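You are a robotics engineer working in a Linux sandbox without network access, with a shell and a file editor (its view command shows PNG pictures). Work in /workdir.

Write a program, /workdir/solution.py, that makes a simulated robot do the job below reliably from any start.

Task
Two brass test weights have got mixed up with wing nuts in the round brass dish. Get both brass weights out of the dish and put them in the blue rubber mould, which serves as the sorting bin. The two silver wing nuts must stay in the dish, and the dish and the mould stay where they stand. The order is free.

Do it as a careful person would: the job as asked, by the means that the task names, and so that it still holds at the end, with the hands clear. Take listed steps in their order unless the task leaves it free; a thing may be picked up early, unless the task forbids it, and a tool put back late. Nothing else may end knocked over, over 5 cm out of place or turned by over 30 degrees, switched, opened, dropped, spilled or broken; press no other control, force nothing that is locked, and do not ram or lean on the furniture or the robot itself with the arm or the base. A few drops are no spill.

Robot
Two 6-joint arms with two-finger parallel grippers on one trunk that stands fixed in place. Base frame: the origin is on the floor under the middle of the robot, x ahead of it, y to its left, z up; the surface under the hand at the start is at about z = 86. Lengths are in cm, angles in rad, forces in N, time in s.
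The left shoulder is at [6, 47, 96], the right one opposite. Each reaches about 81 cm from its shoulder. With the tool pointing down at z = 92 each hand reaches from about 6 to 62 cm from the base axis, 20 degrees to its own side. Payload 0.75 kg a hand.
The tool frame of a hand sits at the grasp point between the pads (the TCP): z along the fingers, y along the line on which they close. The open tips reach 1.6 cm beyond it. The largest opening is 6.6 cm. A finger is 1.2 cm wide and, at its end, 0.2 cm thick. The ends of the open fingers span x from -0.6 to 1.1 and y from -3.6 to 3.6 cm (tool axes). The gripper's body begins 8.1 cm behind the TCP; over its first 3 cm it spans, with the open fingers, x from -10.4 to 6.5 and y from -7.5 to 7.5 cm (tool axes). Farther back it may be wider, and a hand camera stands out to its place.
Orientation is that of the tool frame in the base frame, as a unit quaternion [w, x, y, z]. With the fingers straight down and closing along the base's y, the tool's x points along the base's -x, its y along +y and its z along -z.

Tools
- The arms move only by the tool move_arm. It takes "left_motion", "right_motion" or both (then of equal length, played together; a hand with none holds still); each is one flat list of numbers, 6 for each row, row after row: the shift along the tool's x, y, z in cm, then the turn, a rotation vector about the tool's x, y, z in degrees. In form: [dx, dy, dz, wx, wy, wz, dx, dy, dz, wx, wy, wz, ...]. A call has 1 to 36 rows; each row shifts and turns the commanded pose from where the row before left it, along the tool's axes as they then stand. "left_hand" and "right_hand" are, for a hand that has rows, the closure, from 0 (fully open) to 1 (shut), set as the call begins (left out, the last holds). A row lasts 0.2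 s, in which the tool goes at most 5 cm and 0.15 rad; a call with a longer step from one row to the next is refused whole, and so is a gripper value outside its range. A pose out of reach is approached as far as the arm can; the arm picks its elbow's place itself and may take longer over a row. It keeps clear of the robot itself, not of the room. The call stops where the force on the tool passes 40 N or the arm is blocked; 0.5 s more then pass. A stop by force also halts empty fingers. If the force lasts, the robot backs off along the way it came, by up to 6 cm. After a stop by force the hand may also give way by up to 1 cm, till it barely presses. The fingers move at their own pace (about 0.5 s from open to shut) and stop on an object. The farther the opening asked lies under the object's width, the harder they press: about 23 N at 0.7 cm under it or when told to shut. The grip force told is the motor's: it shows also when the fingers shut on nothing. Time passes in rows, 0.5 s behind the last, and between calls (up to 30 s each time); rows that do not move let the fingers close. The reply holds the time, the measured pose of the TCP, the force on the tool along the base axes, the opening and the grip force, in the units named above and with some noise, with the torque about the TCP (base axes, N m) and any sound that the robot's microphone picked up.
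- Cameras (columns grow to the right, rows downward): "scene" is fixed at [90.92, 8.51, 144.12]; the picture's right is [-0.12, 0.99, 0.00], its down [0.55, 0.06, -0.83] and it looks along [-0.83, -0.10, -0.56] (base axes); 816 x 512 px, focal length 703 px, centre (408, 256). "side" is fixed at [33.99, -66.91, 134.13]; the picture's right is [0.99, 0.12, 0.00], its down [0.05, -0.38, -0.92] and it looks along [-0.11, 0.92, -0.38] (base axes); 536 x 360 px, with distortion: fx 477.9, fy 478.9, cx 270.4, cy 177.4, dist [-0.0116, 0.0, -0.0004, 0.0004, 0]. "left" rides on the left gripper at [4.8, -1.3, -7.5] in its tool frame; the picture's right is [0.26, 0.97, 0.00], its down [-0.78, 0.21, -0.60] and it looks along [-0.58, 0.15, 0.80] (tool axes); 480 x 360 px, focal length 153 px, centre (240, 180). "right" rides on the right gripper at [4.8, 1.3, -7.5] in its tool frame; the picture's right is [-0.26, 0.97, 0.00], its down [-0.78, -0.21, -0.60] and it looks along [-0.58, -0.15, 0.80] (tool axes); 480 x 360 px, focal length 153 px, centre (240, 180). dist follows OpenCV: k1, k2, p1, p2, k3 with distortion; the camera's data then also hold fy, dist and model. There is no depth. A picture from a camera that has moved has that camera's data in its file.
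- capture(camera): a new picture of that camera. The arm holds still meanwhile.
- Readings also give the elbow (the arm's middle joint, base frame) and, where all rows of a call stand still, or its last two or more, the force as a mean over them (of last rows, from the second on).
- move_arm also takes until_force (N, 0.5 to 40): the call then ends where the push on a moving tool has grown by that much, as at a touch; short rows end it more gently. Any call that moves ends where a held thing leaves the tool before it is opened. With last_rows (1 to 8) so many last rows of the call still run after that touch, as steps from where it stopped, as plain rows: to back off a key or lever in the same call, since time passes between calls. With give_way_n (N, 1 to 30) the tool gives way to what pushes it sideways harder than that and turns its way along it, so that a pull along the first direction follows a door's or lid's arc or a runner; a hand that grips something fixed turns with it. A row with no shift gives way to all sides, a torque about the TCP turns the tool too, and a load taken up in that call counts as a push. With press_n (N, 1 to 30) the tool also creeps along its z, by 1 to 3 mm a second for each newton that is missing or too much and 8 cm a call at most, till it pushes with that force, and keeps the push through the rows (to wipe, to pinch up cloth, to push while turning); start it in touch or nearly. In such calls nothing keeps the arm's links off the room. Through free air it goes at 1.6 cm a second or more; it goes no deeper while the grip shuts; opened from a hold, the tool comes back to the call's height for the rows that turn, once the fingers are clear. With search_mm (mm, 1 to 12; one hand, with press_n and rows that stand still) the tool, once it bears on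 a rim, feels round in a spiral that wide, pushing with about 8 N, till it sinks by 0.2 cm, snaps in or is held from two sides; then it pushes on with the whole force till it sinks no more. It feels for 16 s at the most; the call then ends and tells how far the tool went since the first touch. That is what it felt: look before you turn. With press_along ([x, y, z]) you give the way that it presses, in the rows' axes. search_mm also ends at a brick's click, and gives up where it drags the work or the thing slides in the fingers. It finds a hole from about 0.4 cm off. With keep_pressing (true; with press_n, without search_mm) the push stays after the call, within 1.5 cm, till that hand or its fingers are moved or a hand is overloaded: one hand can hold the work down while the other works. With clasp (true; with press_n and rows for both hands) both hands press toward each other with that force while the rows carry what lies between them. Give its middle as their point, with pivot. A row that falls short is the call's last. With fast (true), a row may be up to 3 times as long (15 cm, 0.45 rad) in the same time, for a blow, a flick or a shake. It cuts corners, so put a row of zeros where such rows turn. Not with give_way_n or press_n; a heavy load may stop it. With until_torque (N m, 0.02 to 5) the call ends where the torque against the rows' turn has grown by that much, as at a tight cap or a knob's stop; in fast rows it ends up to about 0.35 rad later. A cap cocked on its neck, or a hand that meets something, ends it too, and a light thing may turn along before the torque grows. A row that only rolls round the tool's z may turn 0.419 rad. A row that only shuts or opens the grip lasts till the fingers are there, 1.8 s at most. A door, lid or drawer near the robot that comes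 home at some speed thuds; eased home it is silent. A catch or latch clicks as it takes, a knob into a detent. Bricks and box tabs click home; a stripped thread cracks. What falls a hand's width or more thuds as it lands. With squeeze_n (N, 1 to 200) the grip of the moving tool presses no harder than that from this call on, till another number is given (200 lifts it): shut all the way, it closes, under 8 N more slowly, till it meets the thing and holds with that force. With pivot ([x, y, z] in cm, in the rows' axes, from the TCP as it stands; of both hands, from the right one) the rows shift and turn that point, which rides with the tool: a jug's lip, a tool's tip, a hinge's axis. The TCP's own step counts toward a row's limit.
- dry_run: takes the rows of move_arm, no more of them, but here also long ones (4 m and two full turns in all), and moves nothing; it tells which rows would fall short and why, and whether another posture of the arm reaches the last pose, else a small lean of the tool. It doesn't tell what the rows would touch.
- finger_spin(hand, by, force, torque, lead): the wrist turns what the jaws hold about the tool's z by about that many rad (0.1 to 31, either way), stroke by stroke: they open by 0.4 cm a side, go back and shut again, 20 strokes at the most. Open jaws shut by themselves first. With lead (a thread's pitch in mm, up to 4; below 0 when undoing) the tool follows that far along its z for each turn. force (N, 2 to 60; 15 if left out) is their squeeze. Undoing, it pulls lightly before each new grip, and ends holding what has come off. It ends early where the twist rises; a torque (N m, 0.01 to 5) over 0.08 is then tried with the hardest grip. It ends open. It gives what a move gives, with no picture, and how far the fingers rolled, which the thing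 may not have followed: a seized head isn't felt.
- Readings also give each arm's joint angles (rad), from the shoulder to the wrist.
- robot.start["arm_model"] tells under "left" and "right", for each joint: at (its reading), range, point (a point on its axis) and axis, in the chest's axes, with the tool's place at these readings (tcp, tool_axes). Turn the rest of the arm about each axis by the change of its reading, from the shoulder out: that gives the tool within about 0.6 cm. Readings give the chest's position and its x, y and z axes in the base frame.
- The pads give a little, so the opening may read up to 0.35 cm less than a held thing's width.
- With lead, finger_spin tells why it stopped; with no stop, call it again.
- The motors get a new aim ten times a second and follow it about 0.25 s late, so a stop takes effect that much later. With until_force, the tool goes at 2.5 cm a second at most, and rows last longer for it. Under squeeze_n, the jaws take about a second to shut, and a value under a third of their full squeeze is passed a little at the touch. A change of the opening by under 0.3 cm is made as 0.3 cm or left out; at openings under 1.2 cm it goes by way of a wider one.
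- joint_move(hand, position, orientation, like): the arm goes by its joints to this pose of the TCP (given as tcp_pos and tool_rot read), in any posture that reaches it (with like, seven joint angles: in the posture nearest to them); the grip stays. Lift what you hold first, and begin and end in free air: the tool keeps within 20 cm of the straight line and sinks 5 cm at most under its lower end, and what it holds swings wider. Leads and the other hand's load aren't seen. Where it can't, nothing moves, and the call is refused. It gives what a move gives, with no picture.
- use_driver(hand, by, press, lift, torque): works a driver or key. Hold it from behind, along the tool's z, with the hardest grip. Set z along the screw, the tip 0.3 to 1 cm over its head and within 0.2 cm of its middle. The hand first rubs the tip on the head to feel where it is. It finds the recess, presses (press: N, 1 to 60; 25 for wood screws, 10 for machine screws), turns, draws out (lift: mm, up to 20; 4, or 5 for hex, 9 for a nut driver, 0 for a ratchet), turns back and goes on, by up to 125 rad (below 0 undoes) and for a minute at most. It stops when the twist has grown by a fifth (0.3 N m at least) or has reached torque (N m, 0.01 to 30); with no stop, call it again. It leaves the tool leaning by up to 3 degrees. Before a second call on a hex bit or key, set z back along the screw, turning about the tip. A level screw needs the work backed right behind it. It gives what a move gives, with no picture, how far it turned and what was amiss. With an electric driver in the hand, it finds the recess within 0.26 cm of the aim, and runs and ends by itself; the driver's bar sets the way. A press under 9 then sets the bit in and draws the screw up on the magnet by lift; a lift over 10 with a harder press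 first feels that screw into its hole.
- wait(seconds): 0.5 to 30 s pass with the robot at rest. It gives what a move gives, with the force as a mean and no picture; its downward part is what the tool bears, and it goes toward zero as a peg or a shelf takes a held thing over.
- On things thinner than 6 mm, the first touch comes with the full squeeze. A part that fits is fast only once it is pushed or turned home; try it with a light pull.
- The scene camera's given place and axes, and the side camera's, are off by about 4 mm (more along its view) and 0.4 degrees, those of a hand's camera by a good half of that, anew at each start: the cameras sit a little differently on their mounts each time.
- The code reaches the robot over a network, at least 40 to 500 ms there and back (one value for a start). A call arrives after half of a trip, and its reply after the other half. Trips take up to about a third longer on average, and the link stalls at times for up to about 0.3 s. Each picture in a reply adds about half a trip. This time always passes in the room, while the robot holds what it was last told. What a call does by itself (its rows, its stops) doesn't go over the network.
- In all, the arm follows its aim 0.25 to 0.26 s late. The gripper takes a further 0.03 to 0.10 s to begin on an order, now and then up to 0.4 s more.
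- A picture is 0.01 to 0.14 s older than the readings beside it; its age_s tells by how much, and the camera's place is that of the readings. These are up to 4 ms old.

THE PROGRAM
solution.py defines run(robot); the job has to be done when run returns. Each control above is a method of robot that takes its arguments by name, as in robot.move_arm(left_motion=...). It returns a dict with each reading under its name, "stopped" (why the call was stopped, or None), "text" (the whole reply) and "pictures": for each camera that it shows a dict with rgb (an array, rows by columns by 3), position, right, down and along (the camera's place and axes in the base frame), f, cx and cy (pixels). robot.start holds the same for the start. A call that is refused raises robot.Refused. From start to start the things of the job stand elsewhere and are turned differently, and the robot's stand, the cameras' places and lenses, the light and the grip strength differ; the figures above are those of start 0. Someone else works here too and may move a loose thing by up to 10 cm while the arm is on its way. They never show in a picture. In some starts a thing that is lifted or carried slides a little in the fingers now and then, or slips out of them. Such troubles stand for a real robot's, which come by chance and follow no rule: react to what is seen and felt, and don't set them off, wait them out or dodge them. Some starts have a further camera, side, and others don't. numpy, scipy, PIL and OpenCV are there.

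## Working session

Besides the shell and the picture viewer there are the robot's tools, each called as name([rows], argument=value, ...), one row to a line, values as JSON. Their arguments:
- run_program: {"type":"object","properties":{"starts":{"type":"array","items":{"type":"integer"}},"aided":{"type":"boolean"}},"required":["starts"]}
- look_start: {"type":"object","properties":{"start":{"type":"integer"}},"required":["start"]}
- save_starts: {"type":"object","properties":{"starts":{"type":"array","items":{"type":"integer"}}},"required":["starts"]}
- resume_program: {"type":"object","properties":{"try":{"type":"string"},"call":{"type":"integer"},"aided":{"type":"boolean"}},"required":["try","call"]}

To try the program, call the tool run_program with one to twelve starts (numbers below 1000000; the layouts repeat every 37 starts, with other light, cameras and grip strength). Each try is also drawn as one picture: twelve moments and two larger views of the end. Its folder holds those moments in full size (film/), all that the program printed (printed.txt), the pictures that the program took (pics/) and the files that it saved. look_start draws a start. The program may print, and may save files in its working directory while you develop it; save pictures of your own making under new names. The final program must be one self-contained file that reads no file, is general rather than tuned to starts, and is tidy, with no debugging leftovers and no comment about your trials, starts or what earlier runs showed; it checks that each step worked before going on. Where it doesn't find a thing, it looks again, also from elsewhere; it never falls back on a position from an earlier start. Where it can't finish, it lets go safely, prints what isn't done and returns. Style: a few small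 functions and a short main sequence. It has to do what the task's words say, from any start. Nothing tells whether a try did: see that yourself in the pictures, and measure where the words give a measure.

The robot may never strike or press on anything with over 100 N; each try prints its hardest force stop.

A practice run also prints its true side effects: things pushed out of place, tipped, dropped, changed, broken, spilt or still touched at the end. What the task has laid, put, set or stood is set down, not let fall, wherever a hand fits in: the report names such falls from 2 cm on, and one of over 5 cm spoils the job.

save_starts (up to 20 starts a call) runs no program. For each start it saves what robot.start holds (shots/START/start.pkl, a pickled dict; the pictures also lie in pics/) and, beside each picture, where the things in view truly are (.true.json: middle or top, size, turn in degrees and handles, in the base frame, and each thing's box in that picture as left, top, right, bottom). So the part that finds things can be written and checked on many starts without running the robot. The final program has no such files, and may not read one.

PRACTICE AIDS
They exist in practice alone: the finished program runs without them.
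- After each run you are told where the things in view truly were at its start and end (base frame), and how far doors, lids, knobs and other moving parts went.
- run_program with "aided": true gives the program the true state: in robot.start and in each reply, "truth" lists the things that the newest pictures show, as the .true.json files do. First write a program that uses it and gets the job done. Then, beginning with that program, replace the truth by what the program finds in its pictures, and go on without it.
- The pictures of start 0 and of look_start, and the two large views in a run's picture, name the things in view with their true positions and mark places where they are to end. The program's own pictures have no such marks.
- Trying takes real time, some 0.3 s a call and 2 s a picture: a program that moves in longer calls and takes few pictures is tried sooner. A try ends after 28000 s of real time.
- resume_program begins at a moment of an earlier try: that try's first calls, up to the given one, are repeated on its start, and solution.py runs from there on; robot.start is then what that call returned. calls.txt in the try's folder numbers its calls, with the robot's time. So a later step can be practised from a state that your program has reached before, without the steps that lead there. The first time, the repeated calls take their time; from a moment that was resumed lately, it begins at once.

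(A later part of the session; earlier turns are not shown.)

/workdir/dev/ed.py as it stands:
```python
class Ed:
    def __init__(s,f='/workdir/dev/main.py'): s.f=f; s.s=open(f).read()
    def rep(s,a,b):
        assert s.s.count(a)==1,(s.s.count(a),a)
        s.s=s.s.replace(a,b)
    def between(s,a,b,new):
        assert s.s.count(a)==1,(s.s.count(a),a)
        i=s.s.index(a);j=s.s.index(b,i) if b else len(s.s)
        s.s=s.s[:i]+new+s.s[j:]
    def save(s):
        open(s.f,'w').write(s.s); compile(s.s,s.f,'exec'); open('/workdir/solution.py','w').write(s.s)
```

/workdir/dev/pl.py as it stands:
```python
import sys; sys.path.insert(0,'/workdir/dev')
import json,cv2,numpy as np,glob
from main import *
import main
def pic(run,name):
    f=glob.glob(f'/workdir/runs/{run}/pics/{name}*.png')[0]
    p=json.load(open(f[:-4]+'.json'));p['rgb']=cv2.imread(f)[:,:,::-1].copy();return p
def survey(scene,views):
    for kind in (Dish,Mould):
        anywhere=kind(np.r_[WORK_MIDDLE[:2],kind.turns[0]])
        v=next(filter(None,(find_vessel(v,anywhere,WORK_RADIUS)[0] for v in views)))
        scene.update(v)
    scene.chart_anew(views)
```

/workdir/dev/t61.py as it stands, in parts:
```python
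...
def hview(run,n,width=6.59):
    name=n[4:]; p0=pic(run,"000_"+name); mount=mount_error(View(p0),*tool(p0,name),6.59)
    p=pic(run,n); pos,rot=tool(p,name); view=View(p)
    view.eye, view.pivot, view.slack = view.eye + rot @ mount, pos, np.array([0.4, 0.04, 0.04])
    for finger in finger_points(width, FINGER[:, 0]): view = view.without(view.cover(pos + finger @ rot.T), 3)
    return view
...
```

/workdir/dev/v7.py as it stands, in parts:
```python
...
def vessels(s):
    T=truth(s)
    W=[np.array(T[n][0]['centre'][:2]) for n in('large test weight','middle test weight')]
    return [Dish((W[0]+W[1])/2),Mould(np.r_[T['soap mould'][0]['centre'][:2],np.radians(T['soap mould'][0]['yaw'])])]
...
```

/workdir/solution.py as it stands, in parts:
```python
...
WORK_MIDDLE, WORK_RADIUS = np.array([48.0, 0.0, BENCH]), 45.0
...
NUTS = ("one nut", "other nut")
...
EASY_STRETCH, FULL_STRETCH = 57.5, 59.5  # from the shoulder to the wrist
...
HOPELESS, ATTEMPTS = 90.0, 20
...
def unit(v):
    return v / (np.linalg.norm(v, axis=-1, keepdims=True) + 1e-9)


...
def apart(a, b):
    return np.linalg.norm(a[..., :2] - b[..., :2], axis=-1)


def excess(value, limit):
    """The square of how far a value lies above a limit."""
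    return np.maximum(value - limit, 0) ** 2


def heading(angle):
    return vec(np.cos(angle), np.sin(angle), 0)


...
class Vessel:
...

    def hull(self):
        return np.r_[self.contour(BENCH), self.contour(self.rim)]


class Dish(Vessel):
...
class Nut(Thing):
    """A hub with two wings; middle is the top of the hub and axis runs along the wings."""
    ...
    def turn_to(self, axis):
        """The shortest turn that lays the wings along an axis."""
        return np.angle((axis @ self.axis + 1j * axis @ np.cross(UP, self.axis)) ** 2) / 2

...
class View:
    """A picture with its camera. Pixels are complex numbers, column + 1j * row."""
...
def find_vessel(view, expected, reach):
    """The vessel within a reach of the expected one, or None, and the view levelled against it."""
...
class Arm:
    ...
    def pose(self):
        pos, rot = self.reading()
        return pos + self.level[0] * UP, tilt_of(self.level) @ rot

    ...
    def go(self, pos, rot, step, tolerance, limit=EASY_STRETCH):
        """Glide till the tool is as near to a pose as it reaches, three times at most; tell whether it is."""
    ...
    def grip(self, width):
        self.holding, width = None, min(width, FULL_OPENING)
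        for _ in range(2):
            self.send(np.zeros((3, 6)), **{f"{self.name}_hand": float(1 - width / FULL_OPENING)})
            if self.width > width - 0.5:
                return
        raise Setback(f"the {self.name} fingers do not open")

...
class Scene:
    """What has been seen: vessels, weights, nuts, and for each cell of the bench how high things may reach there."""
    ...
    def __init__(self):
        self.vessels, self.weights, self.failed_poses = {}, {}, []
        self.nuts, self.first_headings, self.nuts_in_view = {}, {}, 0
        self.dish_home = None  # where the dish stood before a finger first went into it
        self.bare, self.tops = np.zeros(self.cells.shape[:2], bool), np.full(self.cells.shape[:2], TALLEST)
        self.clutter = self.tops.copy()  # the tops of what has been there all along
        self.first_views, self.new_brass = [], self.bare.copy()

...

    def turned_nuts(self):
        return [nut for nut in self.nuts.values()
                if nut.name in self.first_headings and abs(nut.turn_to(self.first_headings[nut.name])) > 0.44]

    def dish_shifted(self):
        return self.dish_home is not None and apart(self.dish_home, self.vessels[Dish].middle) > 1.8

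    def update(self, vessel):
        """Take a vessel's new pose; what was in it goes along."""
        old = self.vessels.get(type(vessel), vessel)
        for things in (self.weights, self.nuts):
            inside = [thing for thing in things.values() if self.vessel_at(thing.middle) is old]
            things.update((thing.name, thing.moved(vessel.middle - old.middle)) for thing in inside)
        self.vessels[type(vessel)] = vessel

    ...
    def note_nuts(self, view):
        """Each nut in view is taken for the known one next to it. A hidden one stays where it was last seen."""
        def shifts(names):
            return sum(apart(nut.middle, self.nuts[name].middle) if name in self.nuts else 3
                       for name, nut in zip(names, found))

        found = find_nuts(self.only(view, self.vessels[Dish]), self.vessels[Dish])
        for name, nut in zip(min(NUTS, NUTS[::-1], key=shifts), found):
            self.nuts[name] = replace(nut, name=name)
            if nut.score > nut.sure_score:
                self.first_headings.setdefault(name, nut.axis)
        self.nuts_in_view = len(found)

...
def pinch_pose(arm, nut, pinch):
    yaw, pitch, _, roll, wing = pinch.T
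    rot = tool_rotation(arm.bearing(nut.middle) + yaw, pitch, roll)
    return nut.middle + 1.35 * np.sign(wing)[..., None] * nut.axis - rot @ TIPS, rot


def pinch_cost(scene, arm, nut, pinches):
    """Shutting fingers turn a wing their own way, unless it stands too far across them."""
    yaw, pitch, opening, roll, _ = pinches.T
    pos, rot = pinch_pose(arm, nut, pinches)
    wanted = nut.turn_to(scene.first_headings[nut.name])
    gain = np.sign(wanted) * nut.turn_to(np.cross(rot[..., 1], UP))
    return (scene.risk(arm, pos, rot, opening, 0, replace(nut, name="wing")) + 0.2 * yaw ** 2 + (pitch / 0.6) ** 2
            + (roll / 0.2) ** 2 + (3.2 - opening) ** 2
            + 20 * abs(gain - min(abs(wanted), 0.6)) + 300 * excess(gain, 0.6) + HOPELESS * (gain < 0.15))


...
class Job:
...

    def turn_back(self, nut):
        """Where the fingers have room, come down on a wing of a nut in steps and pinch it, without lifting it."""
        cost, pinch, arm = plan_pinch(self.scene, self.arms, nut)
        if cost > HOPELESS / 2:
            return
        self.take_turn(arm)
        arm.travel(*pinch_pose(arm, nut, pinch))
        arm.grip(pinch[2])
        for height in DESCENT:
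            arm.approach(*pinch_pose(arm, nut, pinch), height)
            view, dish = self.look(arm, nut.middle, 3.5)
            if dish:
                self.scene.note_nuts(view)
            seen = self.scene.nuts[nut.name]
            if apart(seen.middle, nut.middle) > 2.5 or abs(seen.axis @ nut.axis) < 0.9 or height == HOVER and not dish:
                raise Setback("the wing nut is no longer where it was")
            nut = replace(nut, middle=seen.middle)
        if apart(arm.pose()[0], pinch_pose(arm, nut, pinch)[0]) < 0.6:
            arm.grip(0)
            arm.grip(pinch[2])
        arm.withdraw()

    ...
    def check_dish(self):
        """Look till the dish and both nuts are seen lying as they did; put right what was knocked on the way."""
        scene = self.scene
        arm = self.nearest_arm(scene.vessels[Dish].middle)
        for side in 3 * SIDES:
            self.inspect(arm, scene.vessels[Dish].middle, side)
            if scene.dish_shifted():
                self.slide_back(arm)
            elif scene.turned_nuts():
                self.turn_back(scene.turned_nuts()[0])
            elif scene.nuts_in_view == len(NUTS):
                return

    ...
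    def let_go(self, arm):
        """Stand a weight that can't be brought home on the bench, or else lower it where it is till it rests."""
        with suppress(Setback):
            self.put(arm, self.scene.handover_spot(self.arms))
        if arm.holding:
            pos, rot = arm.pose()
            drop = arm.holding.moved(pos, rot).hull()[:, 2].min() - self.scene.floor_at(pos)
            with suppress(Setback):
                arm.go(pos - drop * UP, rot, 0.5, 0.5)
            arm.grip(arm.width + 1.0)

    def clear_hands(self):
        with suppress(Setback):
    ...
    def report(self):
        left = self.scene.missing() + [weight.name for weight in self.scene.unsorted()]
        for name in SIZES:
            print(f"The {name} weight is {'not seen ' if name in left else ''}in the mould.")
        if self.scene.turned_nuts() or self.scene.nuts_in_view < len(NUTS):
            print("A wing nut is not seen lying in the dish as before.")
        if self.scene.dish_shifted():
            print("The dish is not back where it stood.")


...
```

View /tmp/s.png

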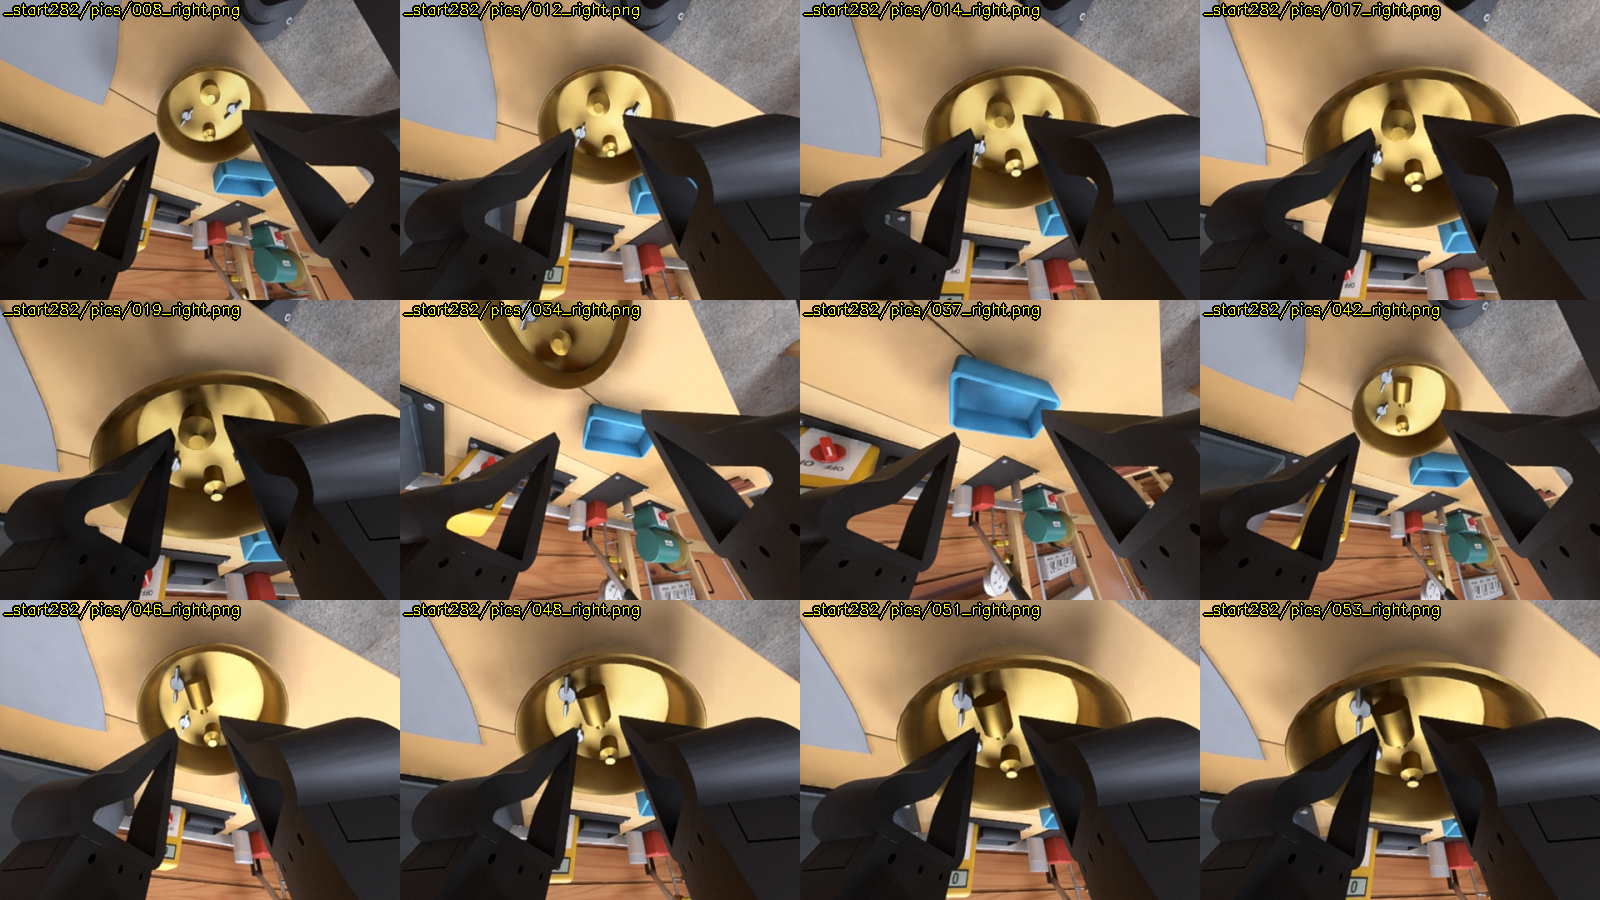

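```bash
cd /workdir && python3 - <<'EOF'
import sys; sys.path.insert(0,'dev')
from ed import Ed
e=Ed()
e.rep("self.nuts, self.first_headings, self.nuts_in_view = {}, {}, 0","self.nuts, self.first_nuts, self.nuts_in_view = {}, {}, 0")
e.between("    def turned_nuts(self):","    def dish_shifted",'''    def knocked_nuts(self):
        return [nut for nut in self.nuts.values() if not nut.lies_as(self.first_nuts.get(nut.name, nut))]

''')
e.rep('''    def hull(self):
        foot = self.hub''','''    def shift_to(self, place):
        """The shift that brings the nut well near a place from which it has strayed, else none."""
        way = (place - self.middle) * [1, 1, 0]
        return (way - 2.5 * unit(way)) * (np.linalg.norm(way) > 4.3)

    def lies_as(self, other):
        return abs(self.turn_to(other.axis)) < 0.44 and not self.shift_to(other.middle).any()

    def hull(self):
        foot = self.hub''')
e.rep("for things in (self.weights, self.nuts):","for things in (self.weights, self.nuts, self.first_nuts):")
e.rep("self.first_headings.setdefault(name, nut.axis)","self.first_nuts.setdefault(name, self.nuts[name])")
e.rep("wanted = nut.turn_to(scene.first_headings[nut.name])","wanted = nut.turn_to(scene.first_nuts[nut.name].axis)")
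e.rep('''            + (roll / 0.2) ** 2 + (3.2 - opening) ** 2
            + 20 * abs(gain - min(abs(wanted), 0.6)) + 300 * excess(gain, 0.6) + HOPELESS * (gain < 0.15))''',
'''            + (roll / 0.2) ** 2 + (3.2 - opening) ** 2 + 20 * abs(gain - min(abs(wanted), 0.6))
            + 300 * excess(gain, 0.6) + HOPELESS * (gain < min(abs(wanted) - 0.3, 0.15)))''')
e.rep('''    def turn_back(self, nut):
        """Where the fingers have room, come down on a wing of a nut in steps and pinch it, without lifting it."""
''','''    def set_right(self, nut):
        """Where the fingers have room, pinch a wing of a nut to turn it, and slide it back along the dish's floor."""
''')
e.rep('''        if apart(arm.pose()[0], pinch_pose(arm, nut, pinch)[0]) < 0.6:
            arm.grip(0)
            arm.grip(pinch[2])
''','''        pos, rot = arm.pose()
        if apart(pos, pinch_pose(arm, nut, pinch)[0]) < 0.6:
            with suppress(Setback):
                arm.grip(0)
                arm.go(pos + nut.shift_to(self.scene.first_nuts[nut.name].middle), rot, 0.4, 0.7, FULL_STRETCH)
            arm.grip(pinch[2])
''')
e.rep('''            elif scene.turned_nuts():
                self.turn_back(scene.turned_nuts()[0])''','''            elif scene.knocked_nuts():
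                self.set_right(scene.knocked_nuts()[0])''')
e.rep("if self.scene.turned_nuts() or","if self.scene.knocked_nuts() or")
e.save()
EOF
cat >> solution.py <<'EOF'

def sort_weights(self):
    sc = self.scene
    if not sc.first_nuts:
        d = sc.vessels[Dish].middle
        for name, off in zip(NUTS, ([-2.2, 2.8, 0.85], [2.2, -2.8, 0.85])):
            sc.nuts[name] = sc.first_nuts[name] = Nut(name, d + off, heading(np.radians(-7)), 0.8)
Job.sort_weights = sort_weights
EOF
grep -n "first_headings\|turned_nuts\|turn_back" solution.py; tail -2 runs/055_start282/calls.txt
```

```text
98 148.1 s move_arm
99 150.1 s move_arm
```

resume_program(try="055_start282", call=99)

```text
start 282: the program ran to its end; ended at 197 s after 32 calls; force stops 0; side effects: wing nuts was to be left alone; picture: runs/056_start282/film.png
truly, at the start (base frame, cm): middle test weight middle [41.8, -14.1, 88.0], turned -7.0 degrees; soap mould middle [48.5, -0.4, 88.5], turned 107.0 degrees; large test weight middle [36.4, -17.5, 88.2], turned -7.0 degrees; brass dish middle [39.1, -15.8, 88.9], turned -7.0 degrees; wing nut middle [41.3, -18.6, 87.2], turned -7.0 degrees; wing nut middle [36.9, -13.0, 87.2], turned -7.0 degrees; workshop rag middle [38.7, -38.6, 86.1], its own corners [[30.4, -47.0, 86.1], [45.1, -48.2, 86.1], [46.7, -30.5, 86.1], [32.0, -29.4, 86.2]], 100% lying open; diesel injector middle [47.6, 21.4, 92.5], turned -7.0 degrees; blow booth door middle [59.2, -43.6, 97.7], turned to 0.0 degrees (shut 0.0, open 105.0); diesel injector middle [48.1, 25.4, 92.5], turned -7.0 degrees; diesel injector middle [48.6, 29.4, 92.5], turned -7.0 degrees; bench vice jaw middle [32.2, -61.3, 94.3], slid to 0.0 (shut 0.0, open 5.6); vice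 crank middle [20.9, -60.0, 94.3], turned to 0.0 degrees (shut 0.0, open 360.0); injector rack middle [48.3, 27.4, 88.0], turned -7.0 degrees; battery charger switch middle [67.9, -19.2, 90.5], turned to -0.0 degrees (shut 0.0, open 70.0); diesel injector middle [49.0, 33.3, 92.5], turned -7.0 degrees
truly, at the end (base frame, cm): middle test weight middle [49.0, 2.7, 88.1], turned 2.0 degrees; soap mould middle [48.5, -0.4, 88.5], turned 107.0 degrees; large test weight middle [48.6, -1.6, 87.8], turned 107.0 degrees; workshop rag middle [38.7, -38.6, 86.1], its own corners [[30.4, -47.0, 86.1], [45.1, -48.2, 86.1], [46.7, -30.5, 86.1], [32.0, -29.4, 86.2]], 100% lying open; diesel injector middle [48.6, 29.4, 92.5], turned -7.0 degrees; diesel injector middle [49.0, 33.3, 92.5], turned -7.0 degrees; diesel injector middle [48.1, 25.4, 92.5], turned -7.0 degrees; vice crank middle [20.9, -60.0, 94.3], turned to 0.0 degrees (shut 0.0, open 360.0); wing nut middle [36.9, -15.5, 87.2], turned 1.0 degrees; diesel injector middle [47.6, 21.4, 92.5], turned -7.0 degrees; brass dish middle [39.1, -15.7, 88.9], turned -7.0 degrees; wing nut middle [41.3, -18.5, 87.2], turned -7.0 degrees; bench vice jaw middle [32.2, -61.3, 94.3], slid to 0.0 (shut 0.0, open 5.6); injector rack middle [48.3, 27.4, 88.0], turned -7.0 degrees; rusty pipe nipple middle [49.7, 47.2, 87.3], turned 83.0 degrees; blow booth door middle [59.2, -43.6, 97.7], turned to 0.0 degrees (shut 0.0, open 105.0)
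truly, parts that move: blow booth door turns from 0 (shut) to 105 (open) degrees: 0 at the start, 0 to 0 on the way, 0 at the end; bench vice jaw slides from 0 (shut) to 56 (open) mm: 0 at the start, 0 to 0 on the way, 0 at the end; vice crank turns from 0 (shut) to 360 (open) degrees: 0 at the start, 0 to 0 on the way, 0 at the end; battery charger switch turns from 0 (shut) to 70 (open) degrees: -0 at the start, -0 to -0 on the way, -0 at the end; injector tester pump lever turns from 0 (shut) to 40 (open) degrees: -0 at the start, -0 to -0 on the way, -0 at the end; pressure pipe union turns from 0 (shut) to 85 (open) degrees: 85 at the start, 85 to 85 on the way, 85 at the end
The large weight is not seen in the mould.
The small weight is not seen in the mould.
```

```bash
cd /workdir && grep -n "set_right\|knocked_nuts\|shift_to\|lies_as\|turned_nuts\|turn_back" dev/main.py && python3 - <<'EOF'
import sys; sys.path.insert(0,'dev')
from ed import Ed
e=Ed()
e.between("    def shift_to(self, place):","    def hull(self):\n        foot = self.hub","")
e.between("    def knocked_nuts(self):","    def dish_shifted",'''    def turned_nuts(self):
        return [nut for nut in self.nuts.values() if abs(nut.turn_to(self.first_nuts.get(nut.name, nut).axis)) > 0.44]

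    def nut_shifted(self):
        return any(apart(first.middle, self.nuts[name].middle) > 4.7 for name, first in self.first_nuts.items())

''')
e.rep("HOPELESS * (gain < min(abs(wanted) - 0.3, 0.15)))","HOPELESS * (gain < 0.15))")
e.rep('''    def set_right(self, nut):
        """Where the fingers have room, pinch a wing of a nut to turn it, and slide it back along the dish's floor."""
''','''    def turn_back(self, nut):
        """Where the fingers have room, come down on a wing of a nut in steps and pinch it, without lifting it."""
''')
e.rep('''        pos, rot = arm.pose()
        if apart(pos, pinch_pose(arm, nut, pinch)[0]) < 0.6:
            with suppress(Setback):
                arm.grip(0)
                arm.go(pos + nut.shift_to(self.scene.first_nuts[nut.name].middle), rot, 0.4, 0.7, FULL_STRETCH)
            arm.grip(pinch[2])
''','''        if apart(arm.pose()[0], pinch_pose(arm, nut, pinch)[0]) < 0.6:
            arm.grip(0)
            arm.grip(pinch[2])
''')
e.rep('''            elif scene.knocked_nuts():
                self.set_right(scene.knocked_nuts()[0])''','''            elif scene.turned_nuts():
                self.turn_back(scene.turned_nuts()[0])''')
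e.rep("if self.scene.knocked_nuts() or","if self.scene.turned_nuts() or self.scene.nut_shifted() or")
e.save()
EOF
python3 dev/build.py /workdir/solution.py && cp solution.py dev/final_v6.py && diff dev/final_v5.py solution.py; grep -n -i -E "dbg|pickle|open\(|harness" solution.py; tail -16 solution.py
```

```text
227:    def shift_to(self, place):
232:    def lies_as(self, other):
233:        return abs(self.turn_to(other.axis)) < 0.44 and not self.shift_to(other.middle).any()
815:    def knocked_nuts(self):
816:        return [nut for nut in self.nuts.values() if not nut.lies_as(self.first_nuts.get(nut.name, nut))]
1349:    def set_right(self, nut):
1372:                arm.go(pos + nut.shift_to(self.scene.first_nuts[nut.name].middle), rot, 0.4, 0.7, FULL_STRETCH)
1397:            elif scene.knocked_nuts():
1398:                self.set_right(scene.knocked_nuts()[0])
1437:        if self.scene.knocked_nuts() or self.scene.nuts_in_view < len(NUTS):
/workdir/solution.py 1414 lines
long fn outline 28
772c772
<         self.nuts, self.first_headings, self.nuts_in_view = {}, {}, 0
---
>         self.nuts, self.first_nuts, self.nuts_in_view = {}, {}, 0
796,797c796,799
<         return [nut for nut in self.nuts.values()
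<                 if nut.name in self.first_headings and abs(nut.turn_to(self.first_headings[nut.name])) > 0.44]
---
>         return [nut for nut in self.nuts.values() if abs(nut.turn_to(self.first_nuts.get(nut.name, nut).axis)) > 0.44]
> 
>     def nut_shifted(self):
>         return any(apart(first.middle, self.nuts[name].middle) > 4.7 for name, first in self.first_nuts.items())
805c807
<         for things in (self.weights, self.nuts):
---
>         for things in (self.weights, self.nuts, self.first_nuts):
857c859
<                 self.first_headings.setdefault(name, nut.axis)
---
>                 self.first_nuts.setdefault(name, self.nuts[name])
1070c1072
<     wanted = nut.turn_to(scene.first_headings[nut.name])
---
>     wanted = nut.turn_to(scene.first_nuts[nut.name].axis)
1073,1074c1075,1076
<             + (roll / 0.2) ** 2 + (3.2 - opening) ** 2
<             + 20 * abs(gain - min(abs(wanted), 0.6)) + 300 * excess(gain, 0.6) + HOPELESS * (gain < 0.15))
---
>             + (roll / 0.2) ** 2 + (3.2 - opening) ** 2 + 20 * abs(gain - min(abs(wanted), 0.6))
>             + 300 * excess(gain, 0.6) + HOPELESS * (gain < 0.15))
1393c1395
<         if self.scene.turned_nuts() or self.scene.nuts_in_view < len(NUTS):
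---
>         if self.scene.turned_nuts() or self.scene.nut_shifted() or self.scene.nuts_in_view < len(NUTS):
            print("The dish is not back where it stood.")


def run(robot):
    job = Job(robot)
    for _ in range(ATTEMPTS):
        try:
            job.survey()
            job.sort_weights()
            job.check_dish()
            break
        except Setback as setback:
            print(f"Looking again: {setback}.")
            job.back_off()
    job.clear_hands()
    job.report()
```

```bash
cd /workdir/dev && cat > t63.py <<'EOF'
from t61 import *
for s in range(272,284):
    run=f"055_start{s}"
    fs=sorted(os.path.basename(f)[:-4] for f in glob.glob(f'/workdir/runs/{run}/pics/*.png'))
    hands=[f for f in fs if f[4:] in("left","right") and f[:3]!="000"]
    sc=Scene(); sc.update(find_vessel(View(pic(run,[f for f in fs if f[4:]=="scene"][1])),Dish(WORK_MIDDLE[:2]),WORK_RADIUS)[0])
    for n in (hands[0],hands[-1]):
        d,v=find_vessel(hview(run,n),sc.vessels[Dish],13); sc.update(d); sc.note_nuts(v)
    print(s,"shifted",sc.nut_shifted(),"turned",len(sc.turned_nuts()),"in view",sc.nuts_in_view)
EOF
OMP_NUM_THREADS=1 python3 t63.py; cmp /workdir/solution.py final_v6.py && echo same
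```

```text
272 shifted False turned 0 in view 2
273 shifted False turned 0 in view 2
274 shifted False turned 0 in view 2
275 shifted False turned 0 in view 2
276 shifted False turned 0 in view 2
277 shifted False turned 0 in view 2
278 shifted False turned 0 in view 2
279 shifted False turned 0 in view 2
280 shifted False turned 0 in view 2
281 shifted False turned 0 in view 2
282 shifted True turned 0 in view 2
283 shifted False turned 0 in view 2
same
```

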